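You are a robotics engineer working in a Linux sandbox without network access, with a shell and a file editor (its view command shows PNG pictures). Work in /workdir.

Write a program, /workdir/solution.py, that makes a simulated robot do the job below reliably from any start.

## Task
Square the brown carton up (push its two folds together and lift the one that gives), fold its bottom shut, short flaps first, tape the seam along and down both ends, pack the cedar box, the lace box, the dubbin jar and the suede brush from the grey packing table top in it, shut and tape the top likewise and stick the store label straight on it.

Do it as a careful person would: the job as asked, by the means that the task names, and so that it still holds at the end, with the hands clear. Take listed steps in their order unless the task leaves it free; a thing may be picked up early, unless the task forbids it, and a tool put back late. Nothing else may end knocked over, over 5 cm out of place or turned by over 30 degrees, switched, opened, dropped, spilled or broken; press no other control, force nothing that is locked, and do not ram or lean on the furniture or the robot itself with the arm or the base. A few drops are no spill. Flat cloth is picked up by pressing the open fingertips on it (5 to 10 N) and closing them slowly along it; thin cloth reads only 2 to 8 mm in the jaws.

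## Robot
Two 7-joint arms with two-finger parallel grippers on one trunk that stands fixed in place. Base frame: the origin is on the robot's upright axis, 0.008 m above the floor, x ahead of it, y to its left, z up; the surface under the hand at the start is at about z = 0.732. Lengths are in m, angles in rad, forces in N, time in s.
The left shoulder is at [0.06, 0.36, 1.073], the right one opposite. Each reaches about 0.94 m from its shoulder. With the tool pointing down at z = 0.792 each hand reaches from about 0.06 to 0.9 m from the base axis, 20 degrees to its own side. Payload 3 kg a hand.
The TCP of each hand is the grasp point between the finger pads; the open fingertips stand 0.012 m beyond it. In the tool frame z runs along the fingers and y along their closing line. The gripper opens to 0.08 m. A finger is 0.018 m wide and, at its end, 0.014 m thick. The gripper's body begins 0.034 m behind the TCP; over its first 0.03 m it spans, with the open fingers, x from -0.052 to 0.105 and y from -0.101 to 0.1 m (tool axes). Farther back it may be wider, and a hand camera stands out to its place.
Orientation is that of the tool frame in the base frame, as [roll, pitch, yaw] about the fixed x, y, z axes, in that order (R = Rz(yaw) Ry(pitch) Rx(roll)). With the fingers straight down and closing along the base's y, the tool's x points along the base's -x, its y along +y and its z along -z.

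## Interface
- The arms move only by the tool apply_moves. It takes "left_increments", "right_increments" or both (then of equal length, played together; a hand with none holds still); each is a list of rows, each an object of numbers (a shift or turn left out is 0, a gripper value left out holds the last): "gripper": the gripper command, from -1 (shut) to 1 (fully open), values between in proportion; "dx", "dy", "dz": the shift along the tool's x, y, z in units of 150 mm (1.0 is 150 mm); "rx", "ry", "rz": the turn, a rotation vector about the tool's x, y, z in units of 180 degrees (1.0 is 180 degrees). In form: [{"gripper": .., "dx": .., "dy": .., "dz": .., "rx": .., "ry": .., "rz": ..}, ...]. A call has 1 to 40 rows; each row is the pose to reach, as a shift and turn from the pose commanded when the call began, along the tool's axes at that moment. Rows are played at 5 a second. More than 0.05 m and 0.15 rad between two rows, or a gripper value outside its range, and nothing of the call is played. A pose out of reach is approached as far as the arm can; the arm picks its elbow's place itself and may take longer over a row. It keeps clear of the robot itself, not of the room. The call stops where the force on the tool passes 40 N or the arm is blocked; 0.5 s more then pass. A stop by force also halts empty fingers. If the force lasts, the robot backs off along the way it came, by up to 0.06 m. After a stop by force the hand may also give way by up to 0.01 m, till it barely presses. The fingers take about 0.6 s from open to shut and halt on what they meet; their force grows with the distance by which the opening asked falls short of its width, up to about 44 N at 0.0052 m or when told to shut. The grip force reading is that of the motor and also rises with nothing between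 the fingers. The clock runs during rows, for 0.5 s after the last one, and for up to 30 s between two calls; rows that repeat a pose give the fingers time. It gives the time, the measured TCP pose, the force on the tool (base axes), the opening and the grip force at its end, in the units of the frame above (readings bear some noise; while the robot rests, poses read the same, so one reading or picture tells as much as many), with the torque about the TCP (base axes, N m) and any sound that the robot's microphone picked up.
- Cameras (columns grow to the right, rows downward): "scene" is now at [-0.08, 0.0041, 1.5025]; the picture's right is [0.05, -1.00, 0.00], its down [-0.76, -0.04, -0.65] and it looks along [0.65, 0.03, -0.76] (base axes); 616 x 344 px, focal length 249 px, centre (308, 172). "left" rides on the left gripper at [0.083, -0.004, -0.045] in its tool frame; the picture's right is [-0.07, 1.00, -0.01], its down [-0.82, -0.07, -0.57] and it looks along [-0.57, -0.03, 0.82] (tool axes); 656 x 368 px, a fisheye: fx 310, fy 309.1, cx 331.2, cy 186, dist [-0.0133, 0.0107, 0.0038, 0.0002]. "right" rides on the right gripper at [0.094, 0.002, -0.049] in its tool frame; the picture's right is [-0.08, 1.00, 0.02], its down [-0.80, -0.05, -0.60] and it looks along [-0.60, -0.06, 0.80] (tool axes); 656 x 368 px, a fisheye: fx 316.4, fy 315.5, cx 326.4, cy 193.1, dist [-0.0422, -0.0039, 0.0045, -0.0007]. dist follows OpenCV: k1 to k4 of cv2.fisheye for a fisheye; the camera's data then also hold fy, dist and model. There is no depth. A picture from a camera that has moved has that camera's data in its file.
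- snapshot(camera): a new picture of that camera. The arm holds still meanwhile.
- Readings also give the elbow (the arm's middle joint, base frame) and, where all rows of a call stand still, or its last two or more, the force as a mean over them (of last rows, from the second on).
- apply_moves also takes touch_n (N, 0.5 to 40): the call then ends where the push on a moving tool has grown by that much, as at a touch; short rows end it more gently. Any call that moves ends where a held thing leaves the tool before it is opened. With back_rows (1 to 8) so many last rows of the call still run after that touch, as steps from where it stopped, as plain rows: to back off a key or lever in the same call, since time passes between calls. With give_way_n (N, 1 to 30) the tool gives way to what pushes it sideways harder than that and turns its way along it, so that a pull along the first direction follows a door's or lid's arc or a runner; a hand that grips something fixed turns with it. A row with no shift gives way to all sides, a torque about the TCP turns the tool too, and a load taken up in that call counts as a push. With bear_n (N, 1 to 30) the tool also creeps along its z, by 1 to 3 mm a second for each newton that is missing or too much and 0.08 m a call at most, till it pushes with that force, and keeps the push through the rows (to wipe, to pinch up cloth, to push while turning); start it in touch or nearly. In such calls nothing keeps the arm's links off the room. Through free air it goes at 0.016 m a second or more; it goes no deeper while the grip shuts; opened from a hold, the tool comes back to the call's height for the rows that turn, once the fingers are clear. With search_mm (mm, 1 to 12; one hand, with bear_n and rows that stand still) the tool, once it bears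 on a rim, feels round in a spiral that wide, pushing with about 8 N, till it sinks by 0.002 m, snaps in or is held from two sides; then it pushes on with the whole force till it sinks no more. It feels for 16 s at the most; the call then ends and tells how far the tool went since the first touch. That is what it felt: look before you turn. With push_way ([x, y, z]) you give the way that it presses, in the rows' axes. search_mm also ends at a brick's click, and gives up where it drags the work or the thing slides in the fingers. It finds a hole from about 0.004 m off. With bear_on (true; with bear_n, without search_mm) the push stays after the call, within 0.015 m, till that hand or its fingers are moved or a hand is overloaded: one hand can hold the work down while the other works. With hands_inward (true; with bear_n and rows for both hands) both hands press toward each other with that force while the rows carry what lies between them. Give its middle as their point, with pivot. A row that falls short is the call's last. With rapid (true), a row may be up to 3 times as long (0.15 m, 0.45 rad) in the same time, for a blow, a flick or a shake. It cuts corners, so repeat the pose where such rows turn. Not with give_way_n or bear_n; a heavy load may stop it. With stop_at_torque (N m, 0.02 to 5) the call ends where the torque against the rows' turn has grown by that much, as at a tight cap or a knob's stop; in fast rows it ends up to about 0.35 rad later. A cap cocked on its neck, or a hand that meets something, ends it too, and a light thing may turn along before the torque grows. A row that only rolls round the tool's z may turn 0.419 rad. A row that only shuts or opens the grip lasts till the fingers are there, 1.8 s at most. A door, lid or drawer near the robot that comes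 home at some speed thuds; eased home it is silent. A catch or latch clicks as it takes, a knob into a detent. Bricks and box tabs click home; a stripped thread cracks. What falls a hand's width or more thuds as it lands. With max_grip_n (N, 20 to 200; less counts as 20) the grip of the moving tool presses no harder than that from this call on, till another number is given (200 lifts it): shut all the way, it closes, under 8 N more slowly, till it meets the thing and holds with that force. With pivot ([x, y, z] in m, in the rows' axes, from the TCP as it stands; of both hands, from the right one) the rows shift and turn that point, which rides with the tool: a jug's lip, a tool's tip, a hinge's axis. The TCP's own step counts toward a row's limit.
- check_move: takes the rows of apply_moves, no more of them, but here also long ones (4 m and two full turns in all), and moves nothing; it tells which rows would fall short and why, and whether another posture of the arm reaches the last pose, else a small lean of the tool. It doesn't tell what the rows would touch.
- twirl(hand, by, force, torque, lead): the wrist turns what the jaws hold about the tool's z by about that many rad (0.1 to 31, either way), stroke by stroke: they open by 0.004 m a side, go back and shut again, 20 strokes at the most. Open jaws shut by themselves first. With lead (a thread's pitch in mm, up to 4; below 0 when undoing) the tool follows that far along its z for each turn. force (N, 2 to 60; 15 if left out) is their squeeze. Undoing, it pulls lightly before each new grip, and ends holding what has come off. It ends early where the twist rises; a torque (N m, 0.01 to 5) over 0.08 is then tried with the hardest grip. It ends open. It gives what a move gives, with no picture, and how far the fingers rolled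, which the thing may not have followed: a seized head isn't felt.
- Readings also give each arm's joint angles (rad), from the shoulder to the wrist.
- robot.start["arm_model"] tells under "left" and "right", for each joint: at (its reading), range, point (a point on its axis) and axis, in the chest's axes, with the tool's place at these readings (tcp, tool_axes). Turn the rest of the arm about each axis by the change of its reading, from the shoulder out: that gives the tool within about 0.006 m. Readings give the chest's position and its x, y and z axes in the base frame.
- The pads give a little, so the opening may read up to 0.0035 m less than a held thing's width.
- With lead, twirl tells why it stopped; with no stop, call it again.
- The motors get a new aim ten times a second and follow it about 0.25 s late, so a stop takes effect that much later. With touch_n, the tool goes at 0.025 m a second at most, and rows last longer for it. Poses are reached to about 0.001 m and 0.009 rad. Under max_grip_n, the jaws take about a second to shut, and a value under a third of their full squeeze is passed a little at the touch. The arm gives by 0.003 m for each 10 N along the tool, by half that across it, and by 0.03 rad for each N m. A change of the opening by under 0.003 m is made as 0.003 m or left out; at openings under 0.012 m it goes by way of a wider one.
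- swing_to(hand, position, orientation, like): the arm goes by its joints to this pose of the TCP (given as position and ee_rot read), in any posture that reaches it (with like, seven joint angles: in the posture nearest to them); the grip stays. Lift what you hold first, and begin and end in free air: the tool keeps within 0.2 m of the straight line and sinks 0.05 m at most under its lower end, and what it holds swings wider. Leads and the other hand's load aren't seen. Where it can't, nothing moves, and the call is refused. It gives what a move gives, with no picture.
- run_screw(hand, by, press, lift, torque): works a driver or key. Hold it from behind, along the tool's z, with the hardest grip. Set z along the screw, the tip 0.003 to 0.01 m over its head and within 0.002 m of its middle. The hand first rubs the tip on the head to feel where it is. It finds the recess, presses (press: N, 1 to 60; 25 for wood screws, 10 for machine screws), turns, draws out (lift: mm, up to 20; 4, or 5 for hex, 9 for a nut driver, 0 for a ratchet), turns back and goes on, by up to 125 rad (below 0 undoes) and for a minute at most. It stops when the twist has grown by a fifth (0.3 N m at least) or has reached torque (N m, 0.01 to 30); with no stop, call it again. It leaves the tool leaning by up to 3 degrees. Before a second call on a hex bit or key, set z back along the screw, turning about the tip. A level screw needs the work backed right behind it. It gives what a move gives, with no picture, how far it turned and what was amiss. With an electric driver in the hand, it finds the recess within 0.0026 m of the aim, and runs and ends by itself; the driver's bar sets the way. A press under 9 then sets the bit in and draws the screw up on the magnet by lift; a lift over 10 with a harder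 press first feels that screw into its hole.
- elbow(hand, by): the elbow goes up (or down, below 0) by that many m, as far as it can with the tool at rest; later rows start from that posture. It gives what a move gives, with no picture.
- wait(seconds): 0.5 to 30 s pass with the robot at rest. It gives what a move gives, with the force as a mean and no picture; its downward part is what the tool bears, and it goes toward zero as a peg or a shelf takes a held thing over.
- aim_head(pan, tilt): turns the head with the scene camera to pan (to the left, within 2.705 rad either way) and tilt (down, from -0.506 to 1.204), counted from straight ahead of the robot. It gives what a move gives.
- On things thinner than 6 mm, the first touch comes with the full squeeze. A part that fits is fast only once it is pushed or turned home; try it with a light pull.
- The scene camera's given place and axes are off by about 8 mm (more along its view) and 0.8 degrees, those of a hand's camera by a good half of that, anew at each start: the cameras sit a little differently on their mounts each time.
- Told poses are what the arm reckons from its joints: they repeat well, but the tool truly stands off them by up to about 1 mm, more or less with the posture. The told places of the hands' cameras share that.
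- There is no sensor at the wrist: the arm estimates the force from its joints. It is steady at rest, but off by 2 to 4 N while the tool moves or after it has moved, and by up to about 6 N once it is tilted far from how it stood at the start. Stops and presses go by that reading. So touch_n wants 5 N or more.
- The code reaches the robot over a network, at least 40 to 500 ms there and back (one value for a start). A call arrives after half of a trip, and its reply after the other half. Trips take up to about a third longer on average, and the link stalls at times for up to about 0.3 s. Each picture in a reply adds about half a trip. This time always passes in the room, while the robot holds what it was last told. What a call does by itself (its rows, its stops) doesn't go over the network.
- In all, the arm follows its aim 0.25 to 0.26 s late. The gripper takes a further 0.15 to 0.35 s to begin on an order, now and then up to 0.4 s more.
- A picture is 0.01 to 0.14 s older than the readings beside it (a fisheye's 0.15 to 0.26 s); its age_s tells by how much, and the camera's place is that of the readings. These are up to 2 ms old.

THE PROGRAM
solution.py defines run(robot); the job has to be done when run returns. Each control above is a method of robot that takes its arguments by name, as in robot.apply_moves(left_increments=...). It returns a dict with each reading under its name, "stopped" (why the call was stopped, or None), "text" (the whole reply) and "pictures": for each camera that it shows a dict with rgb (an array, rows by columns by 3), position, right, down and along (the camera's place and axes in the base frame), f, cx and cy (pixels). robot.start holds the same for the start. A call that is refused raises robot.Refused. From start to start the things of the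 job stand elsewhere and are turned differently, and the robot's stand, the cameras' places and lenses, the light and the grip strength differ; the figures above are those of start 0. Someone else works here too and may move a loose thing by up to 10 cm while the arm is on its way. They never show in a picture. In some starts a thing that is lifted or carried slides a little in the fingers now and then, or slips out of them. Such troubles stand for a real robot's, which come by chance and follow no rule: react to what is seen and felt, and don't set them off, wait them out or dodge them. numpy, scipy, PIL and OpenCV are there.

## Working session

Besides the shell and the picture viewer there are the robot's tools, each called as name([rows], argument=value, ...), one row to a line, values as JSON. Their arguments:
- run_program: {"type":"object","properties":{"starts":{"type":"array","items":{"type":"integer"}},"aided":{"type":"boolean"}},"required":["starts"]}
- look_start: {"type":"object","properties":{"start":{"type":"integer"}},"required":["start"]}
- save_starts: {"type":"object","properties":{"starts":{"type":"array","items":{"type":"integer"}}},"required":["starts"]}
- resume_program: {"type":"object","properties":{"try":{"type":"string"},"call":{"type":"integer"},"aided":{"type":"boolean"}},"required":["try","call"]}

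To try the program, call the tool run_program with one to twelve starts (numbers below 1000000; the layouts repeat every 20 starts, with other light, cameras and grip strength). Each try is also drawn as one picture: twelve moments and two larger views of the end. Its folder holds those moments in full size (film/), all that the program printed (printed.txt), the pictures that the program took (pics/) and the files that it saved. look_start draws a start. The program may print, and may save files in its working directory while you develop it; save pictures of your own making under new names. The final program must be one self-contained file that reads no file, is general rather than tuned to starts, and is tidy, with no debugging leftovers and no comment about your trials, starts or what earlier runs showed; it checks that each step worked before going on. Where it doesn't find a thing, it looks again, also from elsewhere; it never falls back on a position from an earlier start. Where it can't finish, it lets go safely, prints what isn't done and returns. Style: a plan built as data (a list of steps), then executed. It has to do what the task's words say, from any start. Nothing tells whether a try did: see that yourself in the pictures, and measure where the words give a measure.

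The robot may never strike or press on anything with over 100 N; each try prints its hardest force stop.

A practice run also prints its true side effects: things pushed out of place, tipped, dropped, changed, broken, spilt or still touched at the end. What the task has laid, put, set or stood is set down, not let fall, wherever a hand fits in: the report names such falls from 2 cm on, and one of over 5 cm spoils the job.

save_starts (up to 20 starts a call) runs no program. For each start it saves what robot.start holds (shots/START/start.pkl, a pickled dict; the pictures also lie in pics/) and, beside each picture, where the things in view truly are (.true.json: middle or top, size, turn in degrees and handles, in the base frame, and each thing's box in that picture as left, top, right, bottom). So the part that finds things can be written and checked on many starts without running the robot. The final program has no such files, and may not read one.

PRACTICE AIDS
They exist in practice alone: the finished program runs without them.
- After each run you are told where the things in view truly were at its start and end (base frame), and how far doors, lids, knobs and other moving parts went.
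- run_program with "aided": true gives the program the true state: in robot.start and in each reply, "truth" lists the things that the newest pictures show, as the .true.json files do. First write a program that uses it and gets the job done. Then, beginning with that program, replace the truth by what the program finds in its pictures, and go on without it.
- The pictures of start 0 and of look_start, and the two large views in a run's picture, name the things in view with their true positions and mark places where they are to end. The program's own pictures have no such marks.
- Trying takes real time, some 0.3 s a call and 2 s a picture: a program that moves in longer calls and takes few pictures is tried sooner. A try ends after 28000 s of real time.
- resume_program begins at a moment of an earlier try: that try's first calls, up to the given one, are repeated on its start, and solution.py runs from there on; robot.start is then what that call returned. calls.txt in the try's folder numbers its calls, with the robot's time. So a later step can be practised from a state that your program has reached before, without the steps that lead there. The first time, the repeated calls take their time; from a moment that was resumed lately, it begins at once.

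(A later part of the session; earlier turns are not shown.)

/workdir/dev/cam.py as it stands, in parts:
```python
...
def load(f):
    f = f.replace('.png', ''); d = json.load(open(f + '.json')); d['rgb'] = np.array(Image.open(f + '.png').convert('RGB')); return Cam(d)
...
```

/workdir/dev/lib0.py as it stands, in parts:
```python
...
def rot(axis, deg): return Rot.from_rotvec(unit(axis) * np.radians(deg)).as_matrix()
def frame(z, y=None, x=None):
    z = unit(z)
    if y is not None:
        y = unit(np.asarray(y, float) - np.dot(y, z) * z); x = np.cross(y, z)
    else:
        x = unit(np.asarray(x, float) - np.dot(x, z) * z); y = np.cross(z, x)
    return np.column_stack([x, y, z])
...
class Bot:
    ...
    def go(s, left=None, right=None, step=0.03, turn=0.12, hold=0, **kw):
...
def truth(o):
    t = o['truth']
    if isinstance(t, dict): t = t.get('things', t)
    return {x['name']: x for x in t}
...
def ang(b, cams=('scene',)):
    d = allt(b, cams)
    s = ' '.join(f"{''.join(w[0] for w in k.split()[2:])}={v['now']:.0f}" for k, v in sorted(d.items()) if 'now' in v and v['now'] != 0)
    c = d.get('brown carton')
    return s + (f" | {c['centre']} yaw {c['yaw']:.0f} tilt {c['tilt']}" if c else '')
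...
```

```bash
cd /workdir; ls dev runs; cat dev/lib0.py
```

```text
dev:
cam.py
e1.py
e2.py
e2b.py
e3.py
e4.py
e5.py
e6.py
kin.py
lib0.py
m.py
sq.py

runs:
002_start0
003_start16
004_start0
005_start9
006_start9
007_start9
008_start9
009_start9
010_start0
011_start0
012_start10
import numpy as np, cv2, json, pickle
from scipy.spatial.transform import Rotation as Rot, Slerp
np.set_printoptions(precision=4, suppress=True, linewidth=160)
X, Y, Z = np.eye(3)
def unit(v):
    v = np.asarray(v, float); return v / np.linalg.norm(v)
def rot(axis, deg): return Rot.from_rotvec(unit(axis) * np.radians(deg)).as_matrix()
def frame(z, y=None, x=None):
    z = unit(z)
    if y is not None:
        y = unit(np.asarray(y, float) - np.dot(y, z) * z); x = np.cross(y, z)
    else:
        x = unit(np.asarray(x, float) - np.dot(x, z) * z); y = np.cross(z, x)
    return np.column_stack([x, y, z])
DOWN = frame(-Z, y=Y)
class Bot:
    def __init__(s, robot):
        s.r = robot; s.last = robot.start; s.cmd = {}; s.grip = {}; s.n = 0
        for h in ('left', 'right'): s.cmd[h] = s.pose(h)
    def pose(s, h):
        return np.array(s.last[h + '_position']), Rot.from_euler('xyz', s.last[h + '_ee_rot']).as_matrix()
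    def note(s, o):
        s.last = {**s.last, **o}; return o
    def rows(s, paths, step=0.03, turn=0.12, hold=0):
        """paths: hand -> list of (p, R, grip)"""
        n = len(next(iter(paths.values())))
        cur = {h: s.cmd[h] for h in paths}; out = {h: [] for h in paths}
        for i in range(n):
            k = 1
            for h in paths:
                p, R, g = paths[h][i]; p0, R0 = cur[h]
                k = max(k, int(np.ceil(np.linalg.norm(p - p0) / step - 1e-9)), int(np.ceil(Rot.from_matrix(R0.T @ R).magnitude() / turn - 1e-9)))
            for h in paths:
                p, R, g = paths[h][i]; p0, R0 = cur[h]; rv = Rot.from_matrix(R0.T @ R).as_rotvec()
                for j in range(1, k + 1):
                    out[h].append((p0 + (p - p0) * j / k, R0 @ Rot.from_rotvec(rv * j / k).as_matrix(), g))
                cur[h] = (p, R)
        for h in out: out[h] += [out[h][-1]] * hold
        return out
    def enc(s, h, rows):
        p0, R0 = s.cmd[h]; res = []
        for p, R, g in rows:
            d = R0.T @ (p - p0) / 0.15; r = Rot.from_matrix(R0.T @ R).as_rotvec() / np.pi
            row = dict(zip(('dx', 'dy', 'dz', 'rx', 'ry', 'rz'), map(float, [*d, *r])))
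            if g is not None: row['gripper'] = float(np.clip(g / 0.04 - 1, -1, 1))
            res.append(row)
        return res
    def go(s, left=None, right=None, step=0.03, turn=0.12, hold=0, **kw):
        paths = {h: [(np.array(w[0], float), w[1], w[2] if len(w) > 2 else None) for w in p] for h, p in (('left', left), ('right', right)) if p is not None}
        rows = s.rows(paths, step, turn, hold); n = len(next(iter(rows.values()))); i = 0
        while i < n:
            j = min(n, i + 40)
            while j > i + 1 and any(Rot.from_matrix(s.cmd[h][1].T @ r[1]).magnitude() > 2.9 for h in rows for r in rows[h][i:j]): j -= 1
            o = s.note(s.r.apply_moves(**{h + '_increments': s.enc(h, rows[h][i:j]) for h in rows}, **kw))
            for h in rows:
                s.cmd[h] = rows[h][j - 1][:2]
                p, R = s.pose(h)
                if o['stopped'] or np.linalg.norm(p - s.cmd[h][0]) > 0.012 or Rot.from_matrix(R.T @ s.cmd[h][1]).magnitude() > 0.08:
                    print('  !!', h, 'stopped', o['stopped'], 'err', p - s.cmd[h][0], round(Rot.from_matrix(R.T @ s.cmd[h][1]).magnitude(), 3), o['text'][:300].split('time_s')[0])
                    s.cmd[h] = (p, R)
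            if o['stopped']: break
            i = j
        return o
    def swing(s, h, p, R, like=None):
        kw = {} if like is None else {'like': list(map(float, like))}
        o = s.note(s.r.swing_to(hand=h, position=list(map(float, p)), orientation=list(map(float, Rot.from_matrix(R).as_euler('xyz'))), **kw))
        s.cmd[h] = s.pose(h); return o
    def snap(s, cam):
        return s.note(s.r.snapshot(camera=cam))['pictures'][cam]
    def show(s, tag=''):
        o = s.last
        print(f"[{tag}] t={o['time_s']}", *[f"{h[0]}: p={np.array(o[h+'_position'])} F={np.array(o[h+'_ft_force']).round(1)} w={o[h+'_gripper_width']}" for h in ('left', 'right')])
def truth(o):
    t = o['truth']
    if isinstance(t, dict): t = t.get('things', t)
    return {x['name']: x for x in t}
def allt(b, cams=('scene',)):
    d = {}
    for c in cams:
        b.snap(c); d.update(truth(b.last))
    return d
def angles(d):
    s = ' '.join(f"{''.join(w[0] for w in k.split()[2:])}={v['now']:.0f}" for k, v in sorted(d.items()) if 'now' in v)
    c = d.get('brown carton')
    return s + (f" | carton {c['centre']} yaw {c['yaw']} tilt {c['tilt']} size {c['size']}" if c else '')

def ang(b, cams=('scene',)):
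    d = allt(b, cams)
    s = ' '.join(f"{''.join(w[0] for w in k.split()[2:])}={v['now']:.0f}" for k, v in sorted(d.items()) if 'now' in v and v['now'] != 0)
    c = d.get('brown carton')
    return s + (f" | {c['centre']} yaw {c['yaw']:.0f} tilt {c['tilt']}" if c else '')
CAMP = {'left': np.array([0.083, -0.004, -0.045]), 'right': np.array([0.094, 0.002, -0.049])}
CAMR = {'left': np.array([[-0.07, 1, -0.01], [-0.82, -0.07, -0.57], [-0.57, -0.03, 0.82]]), 'right': np.array([[-0.08, 1, 0.02], [-0.8, -0.05, -0.6], [-0.6, -0.06, 0.8]])}
def lookpose(h, eye, at, down=Z):
    """tool pose that puts the camera at eye, looking at `at`, picture-down ~ down"""
    Rc = frame(np.asarray(at, float) - eye, y=down)
    Ct = frame(CAMR[h][2], y=CAMR[h][1])
    R = Rc @ Ct.T
    return np.asarray(eye, float) - R @ CAMP[h], R
```

```bash
cd /workdir; cat dev/sq.py; cat dev/e2.py; cat dev/e6.py; cat runs/012_start10/printed.txt | head -60
```

```text
def open_tube(b, A, u, zt, top=132):
    A = np.array([A[0], A[1], zt]); B = A + 0.37 * u
    def RLf(tl): return frame(u * np.sin(np.radians(tl)) - Z * np.cos(np.radians(tl)), x=-u)
    def RRf(tl): return frame(-u * np.sin(np.radians(tl)) - Z * np.cos(np.radians(tl)), x=u)
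    RL, RR = RLf(0), RRf(0)
    up = 0.0125 * Z
    b.go(left=[(A - 0.02 * u + 0.12 * Z, RL, 0)], right=[(B + 0.02 * u + 0.12 * Z, RR, 0)])
    b.go(left=[(A - 0.018 * u + up + 0.02 * Z, RL, 0)], right=[(B + 0.018 * u + up + 0.02 * Z, RR, 0)])
    b.go(left=[(A - 0.018 * u + up, RL, 0), (A - 0.0065 * u + up, RL, 0)], right=[(B + 0.018 * u + up, RR, 0), (B + 0.0065 * u + up, RR, 0)], step=0.005, hold=2)
    A0 = A + 0.0035 * Z
    def st(th, phi, tl, tr, sq, lift=0.0):
        d = np.sqrt(0.22 ** 2 + 0.15 ** 2 + 2 * 0.22 * 0.15 * np.cos(np.radians(th))) - sq
        a = np.degrees(np.arctan2(0.15 * np.sin(np.radians(th)), 0.22 + 0.15 * np.cos(np.radians(th))))
        if phi is None: phi = a
        e = u * np.cos(np.radians(phi)) + Z * np.sin(np.radians(phi)); t = np.radians(max(a - phi, 0))
        pa = A0 + Z * (0.22 * np.sin(t) + lift) + u * (0.22 - 0.22 * np.cos(t)); pb = pa + d * e
        Ra, Rb = RLf(tl), RRf(tr)
        return (pa + Ra @ [0.009, 0, -0.009], Ra, 0), (pb + Rb @ [0.009, 0, -0.004], Rb, 0)
    def mv(*aa, **k):
        w = [st(*a) for a in aa]; b.go(left=[x[0] for x in w], right=[x[1] for x in w], step=0.008, **k)
        print(aa[-1], b.last['left_ft_force'], b.last['right_ft_force'])
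    mv((5, 4, 0, 0, 0.005), (15, 9, 0, 0, 0.004), (30, 15, 0, 0, 0.002), (45, 20, 0, 0, 0.0))
    mv((55, 12, 10, 0, 0.0, 0.004), (70, 5, 20, 0, 0.0, 0.006), (90, 0, 25, 10, 0, 0.008), (105, 0, 30, 10, 0, 0.008), (120, 0, 35, 10, 0, 0.008), (top, 0, 43, 10, 0, 0.008))
    return mv
def set_down(b, mv, u):
    mv((120, 0, 35, 10, 0, 0.008), (105, 0, 30, 10, 0, 0.006), (90, 10, 25, 10, 0, 0.004), (82, 20, 22, 10, 0, 0.003), (78, 30, 20, 10, 0, 0.003), (62, 25, 15, 10, -0.004, 0.003))
    l, r = b.cmd['left'], b.cmd['right']
    b.go(left=[(l[0] - 0.02 * u + 0.01 * Z, l[1]), (l[0] - 0.04 * u + 0.2 * Z, l[1])], right=[(r[0] + 0.03 * u, r[1]), (r[0] + 0.04 * u + 0.1 * Z, r[1])])
def run(robot):
    b = Bot(robot); T = truth(robot.start)
    c = T['brown carton']; zt = c['foot_top_z'][0]
    u = rot(Z, c['yaw']) @ X; v = np.cross(Z, u)
    A = np.array(c['centre']) - 0.11 * u; A[2] = zt     # fold that stays
    B = A + 0.37 * u
    def RLf(tl): return frame(u * np.sin(np.radians(tl)) - Z * np.cos(np.radians(tl)), x=-u)
    def RRf(tl): return frame(-u * np.sin(np.radians(tl)) - Z * np.cos(np.radians(tl)), x=u)
    RL, RR = RLf(0), RRf(0)
    def tcp(tip, R): return tip - 0.012 * R[:, 2]
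    b.go(left=[(tcp(A - 0.03 * u + 0.12 * Z, RL), RL, 0)], right=[(tcp(B + 0.03 * u + 0.12 * Z, RR), RR, 0)])
    b.go(left=[(tcp(A - 0.02 * u, RL), RL, 0)], right=[(tcp(B + 0.02 * u, RR), RR, 0)], step=0.015)
    b.go(left=[(tcp(A - 0.006 * u, RL), RL, 0)], right=[(tcp(B + 0.006 * u, RR), RR, 0)], step=0.005, hold=2); b.show('in')
    A0 = A + 0.004 * Z
    def st(th, phi, tl, tr, sq, lift=0.0):
        """th opening, phi = slope of the diagonal"""
        d = np.sqrt(0.22 ** 2 + 0.15 ** 2 + 2 * 0.22 * 0.15 * np.cos(np.radians(th))) - sq
        a = np.degrees(np.arctan2(0.15 * np.sin(np.radians(th)), 0.22 + 0.15 * np.cos(np.radians(th))))
        if phi is None: phi = a
        mid = A0 + 0.185 * u
        e = u * np.cos(np.radians(phi)) + Z * np.sin(np.radians(phi))
        pa = A0 + Z * (0.22 * np.sin(np.radians(a - phi)) + lift) + u * (0.22 - 0.22 * np.cos(np.radians(a - phi))); pb = pa + d * e
        Ra, Rb = RLf(tl), RRf(tr)
        return (pa + Ra @ [0.009, 0, -0.008], Ra, 0), (pb + Rb @ [0.009, 0, -0.004], Rb, 0)
    def do(*a):
        l, r = st(*a); b.go(left=[l], right=[r], step=0.008, hold=2); print(a, b.last['left_ft_force'], b.last['right_ft_force'], ang(b))
    do(5, 4, 0, 0, 0.005); do(15, 8, 0, 0, 0.005); do(30, 14, 0, 0, 0.003); do(45, 19, 0, 0, 0.002)
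    do(55, 12, 10, 0, 0.0, 0.003); do(70, 5, 20, 0, 0.0, 0.005); do(90, 0, 25, 10, 0, 0.005)
    allt(b, ('left', 'right'))
    do(105, 0, 30, 10, 0, 0.005); do(120, 0, 32, 10, 0, 0.005)
    do(105, 0, 30, 10, 0, 0.001); do(90, 0, 25, 10, 0, 0.0); do(75, 0, 25, 10, 0, 0.0); do(60, 0, 25, 10, 0, 0.0)
    b.go(left=[(b.cmd['left'][0] - 0.03 * u + 0.1 * Z, RLf(25))], right=[(b.cmd['right'][0] + 0.03 * u + 0.1 * Z, RRf(10))])
    print(ang(b))
    robot.wait(seconds=10)
    print(ang(b))
def run(robot):
    b = Bot(robot); T = truth(robot.start)
    c = T['brown carton']; zt = c['foot_top_z'][0]
    u = rot(Z, c['yaw']) @ X; v = np.cross(Z, u)
    mv = open_tube(b, np.array(c['centre']) - 0.11 * u, u, zt)
    print(ang(b))
    robot.wait(seconds=20)
    set_down(b, mv, u)
    b.go(left=[([0.5, 0.35, 1.0], DOWN)], right=[([0.45, -0.2, 1.05], DOWN)])
    d = allt(b); print(angles(d))
    f = d['brown carton back bottom flap']; fc = np.array(f['centre'])
    p = fc - 0.018 * v
    R = frame(v, y=-Z); Rd = frame(-Z, y=-v)
    b.go(right=[(p - 0.08 * v + 0.15 * Z, Rd, 0.04), (p - 0.06 * v, R, 0.04)]); b.show('pre'); print(b.last['right_joint angles'])
    b.go(right=[(p, R, 0.04)], step=0.015); b.go(right=[(p, R, 0.0)], hold=4); b.show('pinch')
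    path = []
    for a in range(10, 91, 10):
        s, cs = np.sin(np.radians(a)), np.cos(np.radians(a)); hb = p[2] - zt
        piv = p + 0.233 * v * (1 - 0.9 * a / 90); piv[2] = zt + 0.015 * s
        path.append((piv - v * (0.233 * cs) + v * hb * s * 0.5 + Z * (0.233 * s + hb * cs), rot(-u, a) @ R, 0.0))
    b.go(right=path[:4], step=0.015); print(ang(b))
    b.go(right=path[4:], step=0.015); print(ang(b))
    q = path[-1][0].copy(); q[2] = zt + 0.233
    b.go(right=[(q, Rd, 0.0)], step=0.005, hold=3); b.show('down'); print(angles(allt(b, ('scene', 'left'))))
  !! left stopped None err [ 0.0008  0.0121 -0.0004] 0.017 
  !! right stopped None err [ 0.0039 -0.0164  0.0049] 0.015 
(45, 20, 0, 0, 0.0) [-4.4, 24.9, 4.0] [5.6, -27.6, 8.6]
  !! left stopped stopped in row 4 (left hand): the force on the tool passed its limit at 47 N (the readings are from after the stop); the commanded pose is now the measured one err [-0.0117  0.0697 -0.142 ] 0.697 
  !! right stopped stopped in row 4 (left hand): the force on the tool passed its limit at 47 N (the readings are from after the stop); the commanded pose is now the measured one err [ 0.0217 -0.1122 -0.0382] 0.191 
(132, 0, 43, 10, 0, 0.008) [-0.7, 0.8, -0.3] [-0.8, 1.0, -0.3]
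bbf=0 btf=0 bw=178 fbf=0 ftf=0 lbf=0 ltf=0 lw=2 | [0.68, 0.007, 0.743] yaw -80 tilt 0
(62, 25, 15, 10, -0.004, 0.003) [-2.5, -0.7, 13.4] [-0.8, 1.3, 0.6]
bbf=0 bw=178 fbf=0 lbf=0 lw=2 | carton [0.678, 0.016, 0.743] yaw -80.0 tilt 0 size [0.22, 0.101, 0.004]
  !! right stopped stopped in row 26 (right hand): the force on the tool passed its limit at 172 N (the readings are from after the stop); the commanded pose is now the measured one err [-0.0036 -0.0005  0.0543] 0.537 
[pre] t=58.5 l: p=[0.4991 0.3496 0.9996] F=[-0.2  0.1 -0.1] w=0.0 r: p=[ 0.5366 -0.161   0.8063] F=[ 0.6 -0.2 -0.1] w=0.0399
[-0.311, 0.51, 0.674, 2.489, -2.801, 0.869, 1.14]
  !! right stopped stopped in row 2 (right hand): the force on the tool passed its limit at 90 N (the readings are from after the stop); the commanded pose is now the measured one err [-0.0614 -0.0114  0.0539] 0.534 
  !! right stopped stopped in row 2 (right hand): the force on the tool passed its limit at 189 N (the readings are from after the stop); the commanded pose is now the measured one err [-0.0596 -0.0113  0.0512] 0.578 
[pinch] t=60.7 l: p=[0.4994 0.3497 0.9997] F=[ 0.4 -0.4 -0.2] w=0.0 r: p=[ 0.5397 -0.1614  0.8032] F=[ 0.4  0.5 -1.1] w=0.0297
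  !! right stopped stopped in row 2 (right hand): the force on the tool passed its limit at 94 N (the readings are from after the stop); the commanded pose is now the measured one err [-0.0251 -0.0044 -0.1039] 0.148 
bbf=0 btf=0 bw=178 fbf=0 ftf=0 lbf=0 ltf=0 lw=2 | [0.678, 0.016, 0.743] yaw -80 tilt 0
bbf=0 btf=0 bw=178 fbf=0 ftf=0 lbf=0 ltf=0 lw=2 | [0.678, 0.016, 0.743] yaw -80 tilt 0
[down] t=68.6 l: p=[0.4991 0.3496 0.9997] F=[ 0.2  0.4 -0.5] w=0.0 r: p=[ 0.6269 -0.1453  0.9739] F=[ 0.1 -0.2  0. ] w=0.0
bbf=0 btf=0 bw=178 fbf=0 ftf=0 lbf=0 ltf=0 lw=2 | carton [0.678, 0.016, 0.743] yaw -80.0 tilt 0 size [0.22, 0.101, 0.004]
```

```bash
cd /workdir; python3 - <<'E'
import json,glob
for s in range(20):
    d=json.load(open(f'shots/{s}/pics/000_scene.true.json'))
    t=d if isinstance(d,list) else d.get('things',d)
    T={x['name']:x for x in t}
    if s==10:
        for k,v in T.items():
            if 'carton' in k: print(k,v)
    print(s,[(k[13:],v.get('now'),round(v['centre'][2]-T['brown carton']['foot_top_z'][0],4)) for k,v in T.items() if 'wall' in k])
E
ls runs/012_start10 runs/012_start10/film; cat runs/012_start10/calls.txt | cut -c1-150 | head
```

```text
0 [('left wall', 2.0, 0.008), ('back wall', 178.0, 0.011)]
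1 [('back wall', 178.0, 0.011), ('left wall', 2.0, 0.008)]
2 [('back wall', 178.0, 0.011), ('left wall', 2.0, 0.008)]
runs/012_start10:
calls.txt
film
film.png
pics
printed.txt
solution.py

runs/012_start10/film:
00_0s.png
01_7s.png
02_13s.png
03_13s.png
04_34s.png
05_43s.png
06_52s.png
07_59s.png
08_62s.png
09_67s.png
10_69s.png
11_69s.png
1 3.6 s apply_moves
2 4.9 s apply_moves
3 7.4 s apply_moves
4 11.5 s apply_moves
5 12.9 s apply_moves
6 13.1 s snapshot
7 33.9 s wait
8 42.6 s apply_moves
9 45.3 s apply_moves
10 47.5 s apply_movesTraceback (most recent call last):
  File "<stdin>", line 9, in <module>
KeyError: 'brown carton'
```

```bash
cd /workdir; cat runs/008_start9/printed.txt | cut -c1-200; cat runs/009_start9/printed.txt | cut -c1-200; cat dev/cam.py; cat dev/kin.py; cat dev/m.py
```

```text
[in] t=7.6 l: p=[0.3656 0.1545 0.7456] F=[-0.7  7.   5.3] w=0.0 r: p=[ 0.4457 -0.2241  0.7451] F=[ 1.6 -8.5 -0.2] w=0.0
(5, 4, 0, 0, 0.005) [-1.9, 10.0, 25.3] [1.4, -11.1, -1.5] bw=178 lw=2 | [0.389, 0.04, 0.738] yaw -78 tilt 1
(15, 8, 0, 0, 0.005) [-2.5, 13.0, 26.8] [2.9, -13.4, -0.3] bw=166 lw=14 | [0.389, 0.041, 0.735] yaw -78 tilt 0
(30, 14, 0, 0, 0.003) [-2.6, 12.9, 26.1] [1.6, -14.0, 4.3] bw=151 lw=29 | [0.389, 0.04, 0.735] yaw -78 tilt 0
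(45, 19, 0, 0, 0.002) [-0.4, 11.5, 14.5] [1.7, -14.1, 9.5] bw=136 lw=44 | [0.389, 0.04, 0.735] yaw -78 tilt 0
(55, 12, 10, 0, 0.0, 0.003) [-1.0, 6.1, -1.2] [1.3, -6.3, 3.1] bw=126 lw=54 | [0.388, 0.038, 0.755] yaw -77 tilt 11
(70, 5, 20, 0, 0.0, 0.005) [-0.7, 3.9, -1.6] [0.0, -3.4, 0.1] bw=109 lw=71 | [0.39, 0.031, 0.78] yaw -78 tilt 24
(90, 0, 25, 10, 0, 0.005) [0.5, 0.8, 0.8] [0.7, -2.8, -1.5] bw=88 lw=92 rw=92 | [0.392, 0.022, 0.801] yaw -77 tilt 37
(105, 0, 30, 10, 0, 0.005) [0.0, -0.1, -1.2] [0.7, -2.8, -1.4] bw=73 lw=107 rw=107 | [0.393, 0.018, 0.808] yaw -77 tilt 41
(120, 0, 32, 10, 0, 0.005) [0.5, -0.5, -0.7] [2.0, -2.6, -0.7] bw=59 lw=121 rw=121 | [0.394, 0.015, 0.813] yaw -78 tilt 45
(105, 0, 30, 10, 0, 0.001) [1.7, -1.4, 0.0] [-0.3, -2.0, 2.9] bw=75 lw=105 rw=105 | [0.393, 0.021, 0.808] yaw -78 tilt 42
(90, 0, 25, 10, 0, 0.0) [-0.6, 0.4, -0.4] [0.3, -0.9, -0.5] bw=90 lw=90 rw=90 | [0.392, 0.026, 0.802] yaw -78 tilt 38
(75, 0, 25, 10, 0, 0.0) [-0.6, 0.1, 2.5] [1.1, -0.9, 0.3] bw=106 lw=74 rw=74 | [0.39, 0.032, 0.794] yaw -78 tilt 33
(60, 0, 25, 10, 0, 0.0) [0.9, -0.1, 1.9] [0.1, 0.0, 0.4] bw=130 lw=50 rw=50 | [0.39, 0.036, 0.785] yaw -78 tilt 27
bw=129 lbf=0 ltf=0 lw=51 rw=51 | [0.386, 0.052, 0.735] yaw -78 tilt 0
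bw=129 lbf=0 ltf=0 lw=51 rw=51 | [0.386, 0.052, 0.735] yaw -78 tilt 0
[in] t=7.6 l: p=[0.3656 0.1545 0.7456] F=[-0.7  7.   5.3] w=0.0 r: p=[ 0.4457 -0.2241  0.7451] F=[ 1.6 -8.5 -0.2] w=0.0
  !! left stopped stopped in row 11 (left hand): the force on the tool passed its limit at 40 N (the readings are from after the stop); the commanded pose is now the measured one err [-0.0108  0.0501 
  !! right stopped stopped in row 11 (left hand): the force on the tool passed its limit at 40 N (the readings are from after the stop); the commanded pose is now the measured one err [ 0.0179 -0.0813
  !! left stopped stopped in row 8 (right hand): the force on the tool passed its limit at 41 N (the readings are from after the stop); the commanded pose is now the measured one err [-0.0112  0.0425 
  !! right stopped stopped in row 8 (right hand): the force on the tool passed its limit at 41 N (the readings are from after the stop); the commanded pose is now the measured one err [ 0.0144 -0.0558
(90, 0, 25, 10, 0, 0.0) [-2.8, 6.9, 2.5] [1.9, -12.3, 11.7] bw=90 lw=90 rw=90 | [0.394, 0.019, 0.797] yaw -78 tilt 34
(80, 0, 25, 10, 0, 0.0) [-2.1, 9.6, 5.0] [3.6, -11.9, 13.7] bw=100 lw=80 rw=80 | [0.393, 0.023, 0.791] yaw -78 tilt 31
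(70, 0, 25, 10, 0, 0.0) [-1.1, 10.1, 5.4] [3.4, -10.8, 9.9] bw=111 lw=69 rw=69 | [0.392, 0.027, 0.785] yaw -78 tilt 27
(130, 0, 42, 10, 0, 0.005) [0.4, 1.9, 1.5] [2.5, -2.1, 1.9] bw=47 fbf=0 lw=133 | [0.395, 0.01, 0.812] yaw -78 tilt 45
(140, 0, 55, 10, 0, 0.005) [-7.1, 30.8, -0.5] [5.9, -33.3, 6.3] bw=45 fbf=0 lw=135 | [0.394, 0.019, 0.811] yaw -78 tilt 44
  !! left stopped stopped in row 2 (right hand): the force on the tool passed its limit at 50 N (the readings are from after the stop); the commanded pose is now the measured one err [0.0009 0.006  0.
  !! right stopped stopped in row 2 (right hand): the force on the tool passed its limit at 50 N (the readings are from after the stop); the commanded pose is now the measured one err [ 0.0098 -0.0398
(150, 0, 70, 10, 0, 0.005) [-1.5, 4.9, 2.9] [1.7, -4.0, 0.5] bw=45 fbf=0 lw=135 | [0.394, 0.02, 0.811] yaw -78 tilt 44
(105, 0, 30, 10, 0, 0.001) [-2.6, 14.4, 12.3] [-0.1, -5.9, 11.1] bw=74 lw=106 rw=106 | [0.393, 0.017, 0.805] yaw -78 tilt 40
(90, 0, 25, 10, 0, 0.0) [-4.7, 19.1, 14.3] [0.3, -8.2, 13.0] bw=90 lw=90 rw=90 | [0.392, 0.022, 0.797] yaw -78 tilt 35
(75, 0, 25, 10, 0, 0.0) [-5.0, 18.4, 10.1] [0.0, -10.1, 9.3] bw=106 fbf=0 lw=74 rw=74 | [0.391, 0.027, 0.789] yaw -78 tilt 30
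(60, 0, 25, 10, 0, 0.0) [-3.6, 16.4, 7.9] [2.5, -9.8, 7.2] bw=121 lw=59 rw=59 | [0.39, 0.031, 0.779] yaw -78 tilt 24
bbf=0 btf=0 bw=114 lbf=0 ltf=0 lw=66 rw=66 | [0.387, 0.043, 0.735] yaw -78 tilt 0
import numpy as np, cv2, json
from PIL import Image
class Cam:
    def __init__(s, d):
        s.rgb = d.get('rgb'); s.p = np.array(d['position'], float)
        s.R = np.array([d['right'], d['down'], d['along']], float)
        s.f = np.array([d['f'], d.get('fy', d['f'])], float); s.c = np.array([d['cx'], d['cy']], float)
        s.k = np.array(d['dist'], float) if 'dist' in d else None
    def px(s, P):
        q = (np.asarray(P, float) - s.p) @ s.R.T
        if s.k is None: return q[..., :2] / q[..., 2:] * s.f + s.c
        r = np.hypot(q[..., 0], q[..., 1]); t = np.arctan2(r, q[..., 2]); t2 = t * t
        d = t * (1 + t2 * (s.k[0] + t2 * (s.k[1] + t2 * (s.k[2] + t2 * s.k[3]))))
        return q[..., :2] * (d / np.maximum(r, 1e-9))[..., None] * s.f + s.c
    def ray(s, uv):
        m = (np.asarray(uv, float) - s.c) / s.f
        if s.k is None: q = np.concatenate([m, np.ones_like(m[..., :1])], -1)
        else:
            d = np.linalg.norm(m, axis=-1); t = d.copy()
            for _ in range(10):
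                t2 = t * t; t = d / (1 + t2 * (s.k[0] + t2 * (s.k[1] + t2 * (s.k[2] + t2 * s.k[3]))))
            q = np.concatenate([m * (np.sin(t) / np.maximum(d, 1e-9))[..., None], np.cos(t)[..., None]], -1)
        q = q @ s.R
        return q / np.linalg.norm(q, axis=-1, keepdims=True)
    def on(s, uv, z):
        r = s.ray(uv); return s.p + r * ((z - s.p[2]) / r[..., 2])[..., None]
def load(f):
    f = f.replace('.png', ''); d = json.load(open(f + '.json')); d['rgb'] = np.array(Image.open(f + '.png').convert('RGB')); return Cam(d)
def ortho(c, o, u, v, ur, vr, res=0.0005, grid=0.01, gamma=1):
    a = np.arange(ur[0], ur[1], res); b = np.arange(vr[1], vr[0], -res)
    P = np.asarray(o) + a[None, :, None] * np.asarray(u) + b[:, None, None] * np.asarray(v)
    m = c.px(P).astype(np.float32)
    im = cv2.remap(c.rgb, m[..., 0], m[..., 1], cv2.INTER_CUBIC)
    if gamma != 1: im = (255 * (im / 255.) ** gamma).astype(np.uint8)
    if grid:
        g = im.copy()
        for k in range(int(np.ceil(ur[0] / grid)), int(ur[1] / grid) + 1):
            x = int(round((k * grid - ur[0]) / res)); cv2.line(g, (x, 0), (x, len(b)), (0, 255, 255) if k % 5 else (255, 0, 255), 1)
        for k in range(int(np.ceil(vr[0] / grid)), int(vr[1] / grid) + 1):
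            y = int(round((vr[1] - k * grid) / res)); cv2.line(g, (0, y), (len(a), y), (0, 255, 255) if k % 5 else (255, 0, 255), 1)
        im = cv2.addWeighted(im, 0.75, g, 0.25, 0)
        for k in range(int(np.ceil(ur[0] / grid)), int(ur[1] / grid) + 1):
            if k % 5 == 0: cv2.putText(im, f'{k*grid*1000:.0f}', (int(round((k * grid - ur[0]) / res)) + 2, 12), 0, 0.45, (255, 255, 0), 1)
        for k in range(int(np.ceil(vr[0] / grid)), int(vr[1] / grid) + 1):
            if k % 5 == 0: cv2.putText(im, f'{k*grid*1000:.0f}', (2, int(round((vr[1] - k * grid) / res)) - 2), 0, 0.45, (255, 255, 0), 1)
    return im
def save(ims, f='/tmp/a.png', cols=None):
    cols = cols or len(ims); w = max(i.shape[1] for i in ims); h = max(i.shape[0] for i in ims)
    W = np.zeros((h * ((len(ims) + cols - 1) // cols), w * cols, 3), np.uint8)
    for i, im in enumerate(ims): W[(i // cols) * h:(i // cols) * h + im.shape[0], (i % cols) * w:(i % cols) * w + im.shape[1]] = im
    Image.fromarray(W).save(f)
import numpy as np, pickle
from scipy.spatial.transform import Rotation as Rot
from lib0 import *
S0 = pickle.load(open('/workdir/shots/0/start.pkl', 'rb'))
def rodr(a, t):
    K = np.array([[0, -a[2], a[1]], [a[2], 0, -a[0]], [-a[1], a[0], 0]]); return np.eye(3) + np.sin(t) * K + (1 - np.cos(t)) * K @ K
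class Arm:
    def __init__(s, h, start=S0):
        m = start['arm_model'][h]; s.q0 = np.array(m['at']); s.lim = np.array(m['range']); c = np.array(start['chest position'])
        s.pt = np.array(m['point']) + c; s.ax = np.array([unit(a) for a in m['axis']]); s.tcp = np.array(m['tcp']) + c; s.R0 = np.array(m['tool_axes']).T
    def fk(s, q):
        R = np.eye(3); t = np.zeros(3); P = []; A = []
        for i in range(7):
            p = R @ s.pt[i] + t; a = R @ s.ax[i]; P.append(p); A.append(a)
            Ri = rodr(a, q[i] - s.q0[i]); R = Ri @ R; t = Ri @ (t - p) + p
        return R @ s.tcp + t, R @ s.R0, np.array(P), np.array(A)
    def ik(s, p, R, q, it=60, pull=0.05):
        q = np.array(q, float); mid = s.lim.mean(1); half = (s.lim[:, 1] - s.lim[:, 0]) / 2
        for k in range(it):
            pp, RR, P, A = s.fk(q)
            e = np.r_[p - pp, 0.2 * Rot.from_matrix(R @ RR.T).as_rotvec()]
            J = np.vstack([np.cross(A, pp - P).T, 0.2 * A.T])
            Ji = J.T @ np.linalg.inv(J @ J.T + 1e-4 * np.eye(6))
            x = (q - mid) / half; g = -pull * (x ** 7) * 4 if k < it - 6 else 0 * x
            dq = Ji @ e + (np.eye(7) - Ji @ J) @ g
            q = np.clip(q + dq * min(1, 0.3 / (np.abs(dq).max() + 1e-9)), s.lim[:, 0], s.lim[:, 1])
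        pp, RR, P, A = s.fk(q)
        return q, np.linalg.norm(p - pp) + 0.2 * Rot.from_matrix(R @ RR.T).magnitude()
    def follow(s, poses, q=None):
        q = s.q0 if q is None else q; p0, R0 = s.fk(q)[:2]; out = []
        for p, R in poses:
            p = np.array(p, float); rv = Rot.from_matrix(R0.T @ R).as_rotvec(); n = int(max(np.linalg.norm(p - p0) / 0.04, np.linalg.norm(rv) / 0.15)) + 1; worst = 0
            for j in range(1, n + 1):
                q, e = s.ik(p0 + (p - p0) * j / n, R0 @ Rot.from_rotvec(rv * j / n).as_matrix(), q, it=12); worst = max(worst, e)
            p0, R0 = p, R; out.append((q.copy(), worst, s.margin(q)))
        return out
    def margin(s, q): return float(np.minimum(q - s.lim[:, 0], s.lim[:, 1] - q).min())
#!/usr/bin/env python3
"""m.py out cols scale files... : montage"""
import sys
from PIL import Image, ImageDraw
out, cols, sc = sys.argv[1], int(sys.argv[2]), float(sys.argv[3])
fs = sys.argv[4:]
ims = [Image.open(f).convert('RGB') for f in fs]
ims = [im.resize((int(im.width*sc), int(im.height*sc)), Image.LANCZOS) for im in ims]
w = max(i.width for i in ims); h = max(i.height for i in ims)
W = Image.new('RGB', (w*cols, h*((len(ims)+cols-1)//cols)))
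for i, im in enumerate(ims):
    ImageDraw.Draw(im).text((3, 3), fs[i].split('/')[-1], fill=(255, 255, 0))
    W.paste(im, ((i % cols)*w, (i//cols)*h))
W.save(out)
```

```bash
cd /workdir/dev; python3 - <<'E'
s=open('lib0.py').read()
s=s.replace("            if o['stopped']: break\n","            if o['stopped'] and 'touch_n' not in kw and s.strict: raise Stop()\n            if o['stopped']: break\n")
s=s.replace("class Bot:\n","class Stop(Exception): pass\nclass Bot:\n    strict = True\n")
s=s.replace("o['text'][:300].split('time_s')[0])","'')").replace("'stopped', o['stopped'],","'stopped', (o['stopped'] or '')[:90],")
open('lib0.py','w').write(s)
E
cat > e7.py <<'E'
def run(robot):
    b = Bot(robot); T = truth(robot.start)
    c = T['brown carton']; zt = c['foot_top_z'][0]
    u = rot(Z, c['yaw']) @ X; v = np.cross(Z, u)
    A = np.array(c['centre']) - 0.11 * u; A[2] = zt
    def RLf(tl): return frame(u * np.sin(np.radians(tl)) - Z * np.cos(np.radians(tl)), x=-u)
    def RRf(tl): return frame(-u * np.sin(np.radians(tl)) - Z * np.cos(np.radians(tl)), x=u)
    def poses(th, ta, tb, sq, up=0.0, za=0.001):
        t = np.radians(th); Ra, Rb = RLf(ta), RRf(tb)
        pa = A + (za + up) * Z + sq / 2 * u
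        pb = A + u * (0.22 + 0.15 * np.cos(t) - sq / 2) + Z * (0.0035 + 0.15 * np.sin(t) + up)
        return [(pa + Ra @ [0.009, 0, -0.0115] + Z * max(0, 0.018 * np.sin(np.radians(-ta))), Ra, 0)], [(pb + Rb @ [0.009, 0, -0.006], Rb, 0)]
    first = True
    for ta, tb, sq in [(0, 0, 0.005), (0, -8, 0.005), (6, -8, 0.005), (6, -8, 0.002), (0, 0, 0.002), (6, 0, 0.005), (0, 8, 0.005)]:
        if first: b.go(*poses(2, ta, tb, -0.02, 0.1)); b.go(*poses(2, ta, tb, -0.02, 0.02)); first = False
        b.go(*poses(2, ta, tb, -0.012), step=0.005)
        b.go(*poses(2, ta, tb, sq), step=0.003, hold=2)
        print('--', ta, tb, sq, b.last['left_ft_force'], b.last['right_ft_force'])
        for th in (4, 7, 11):
            b.go(*poses(th, ta, tb, sq), step=0.003, hold=2)
            print(th, b.last['left_ft_force'], b.last['right_ft_force'], ang(b))
        b.go(*poses(5, ta, tb, sq), step=0.005); b.go(*poses(2, ta, tb, sq / 2), step=0.005)
        b.go(*poses(2, ta, tb, -0.012), step=0.005)
        print('  rest', ang(b))
E
cat lib0.py e7.py > ../solution.py
```

```text
(no output)
```

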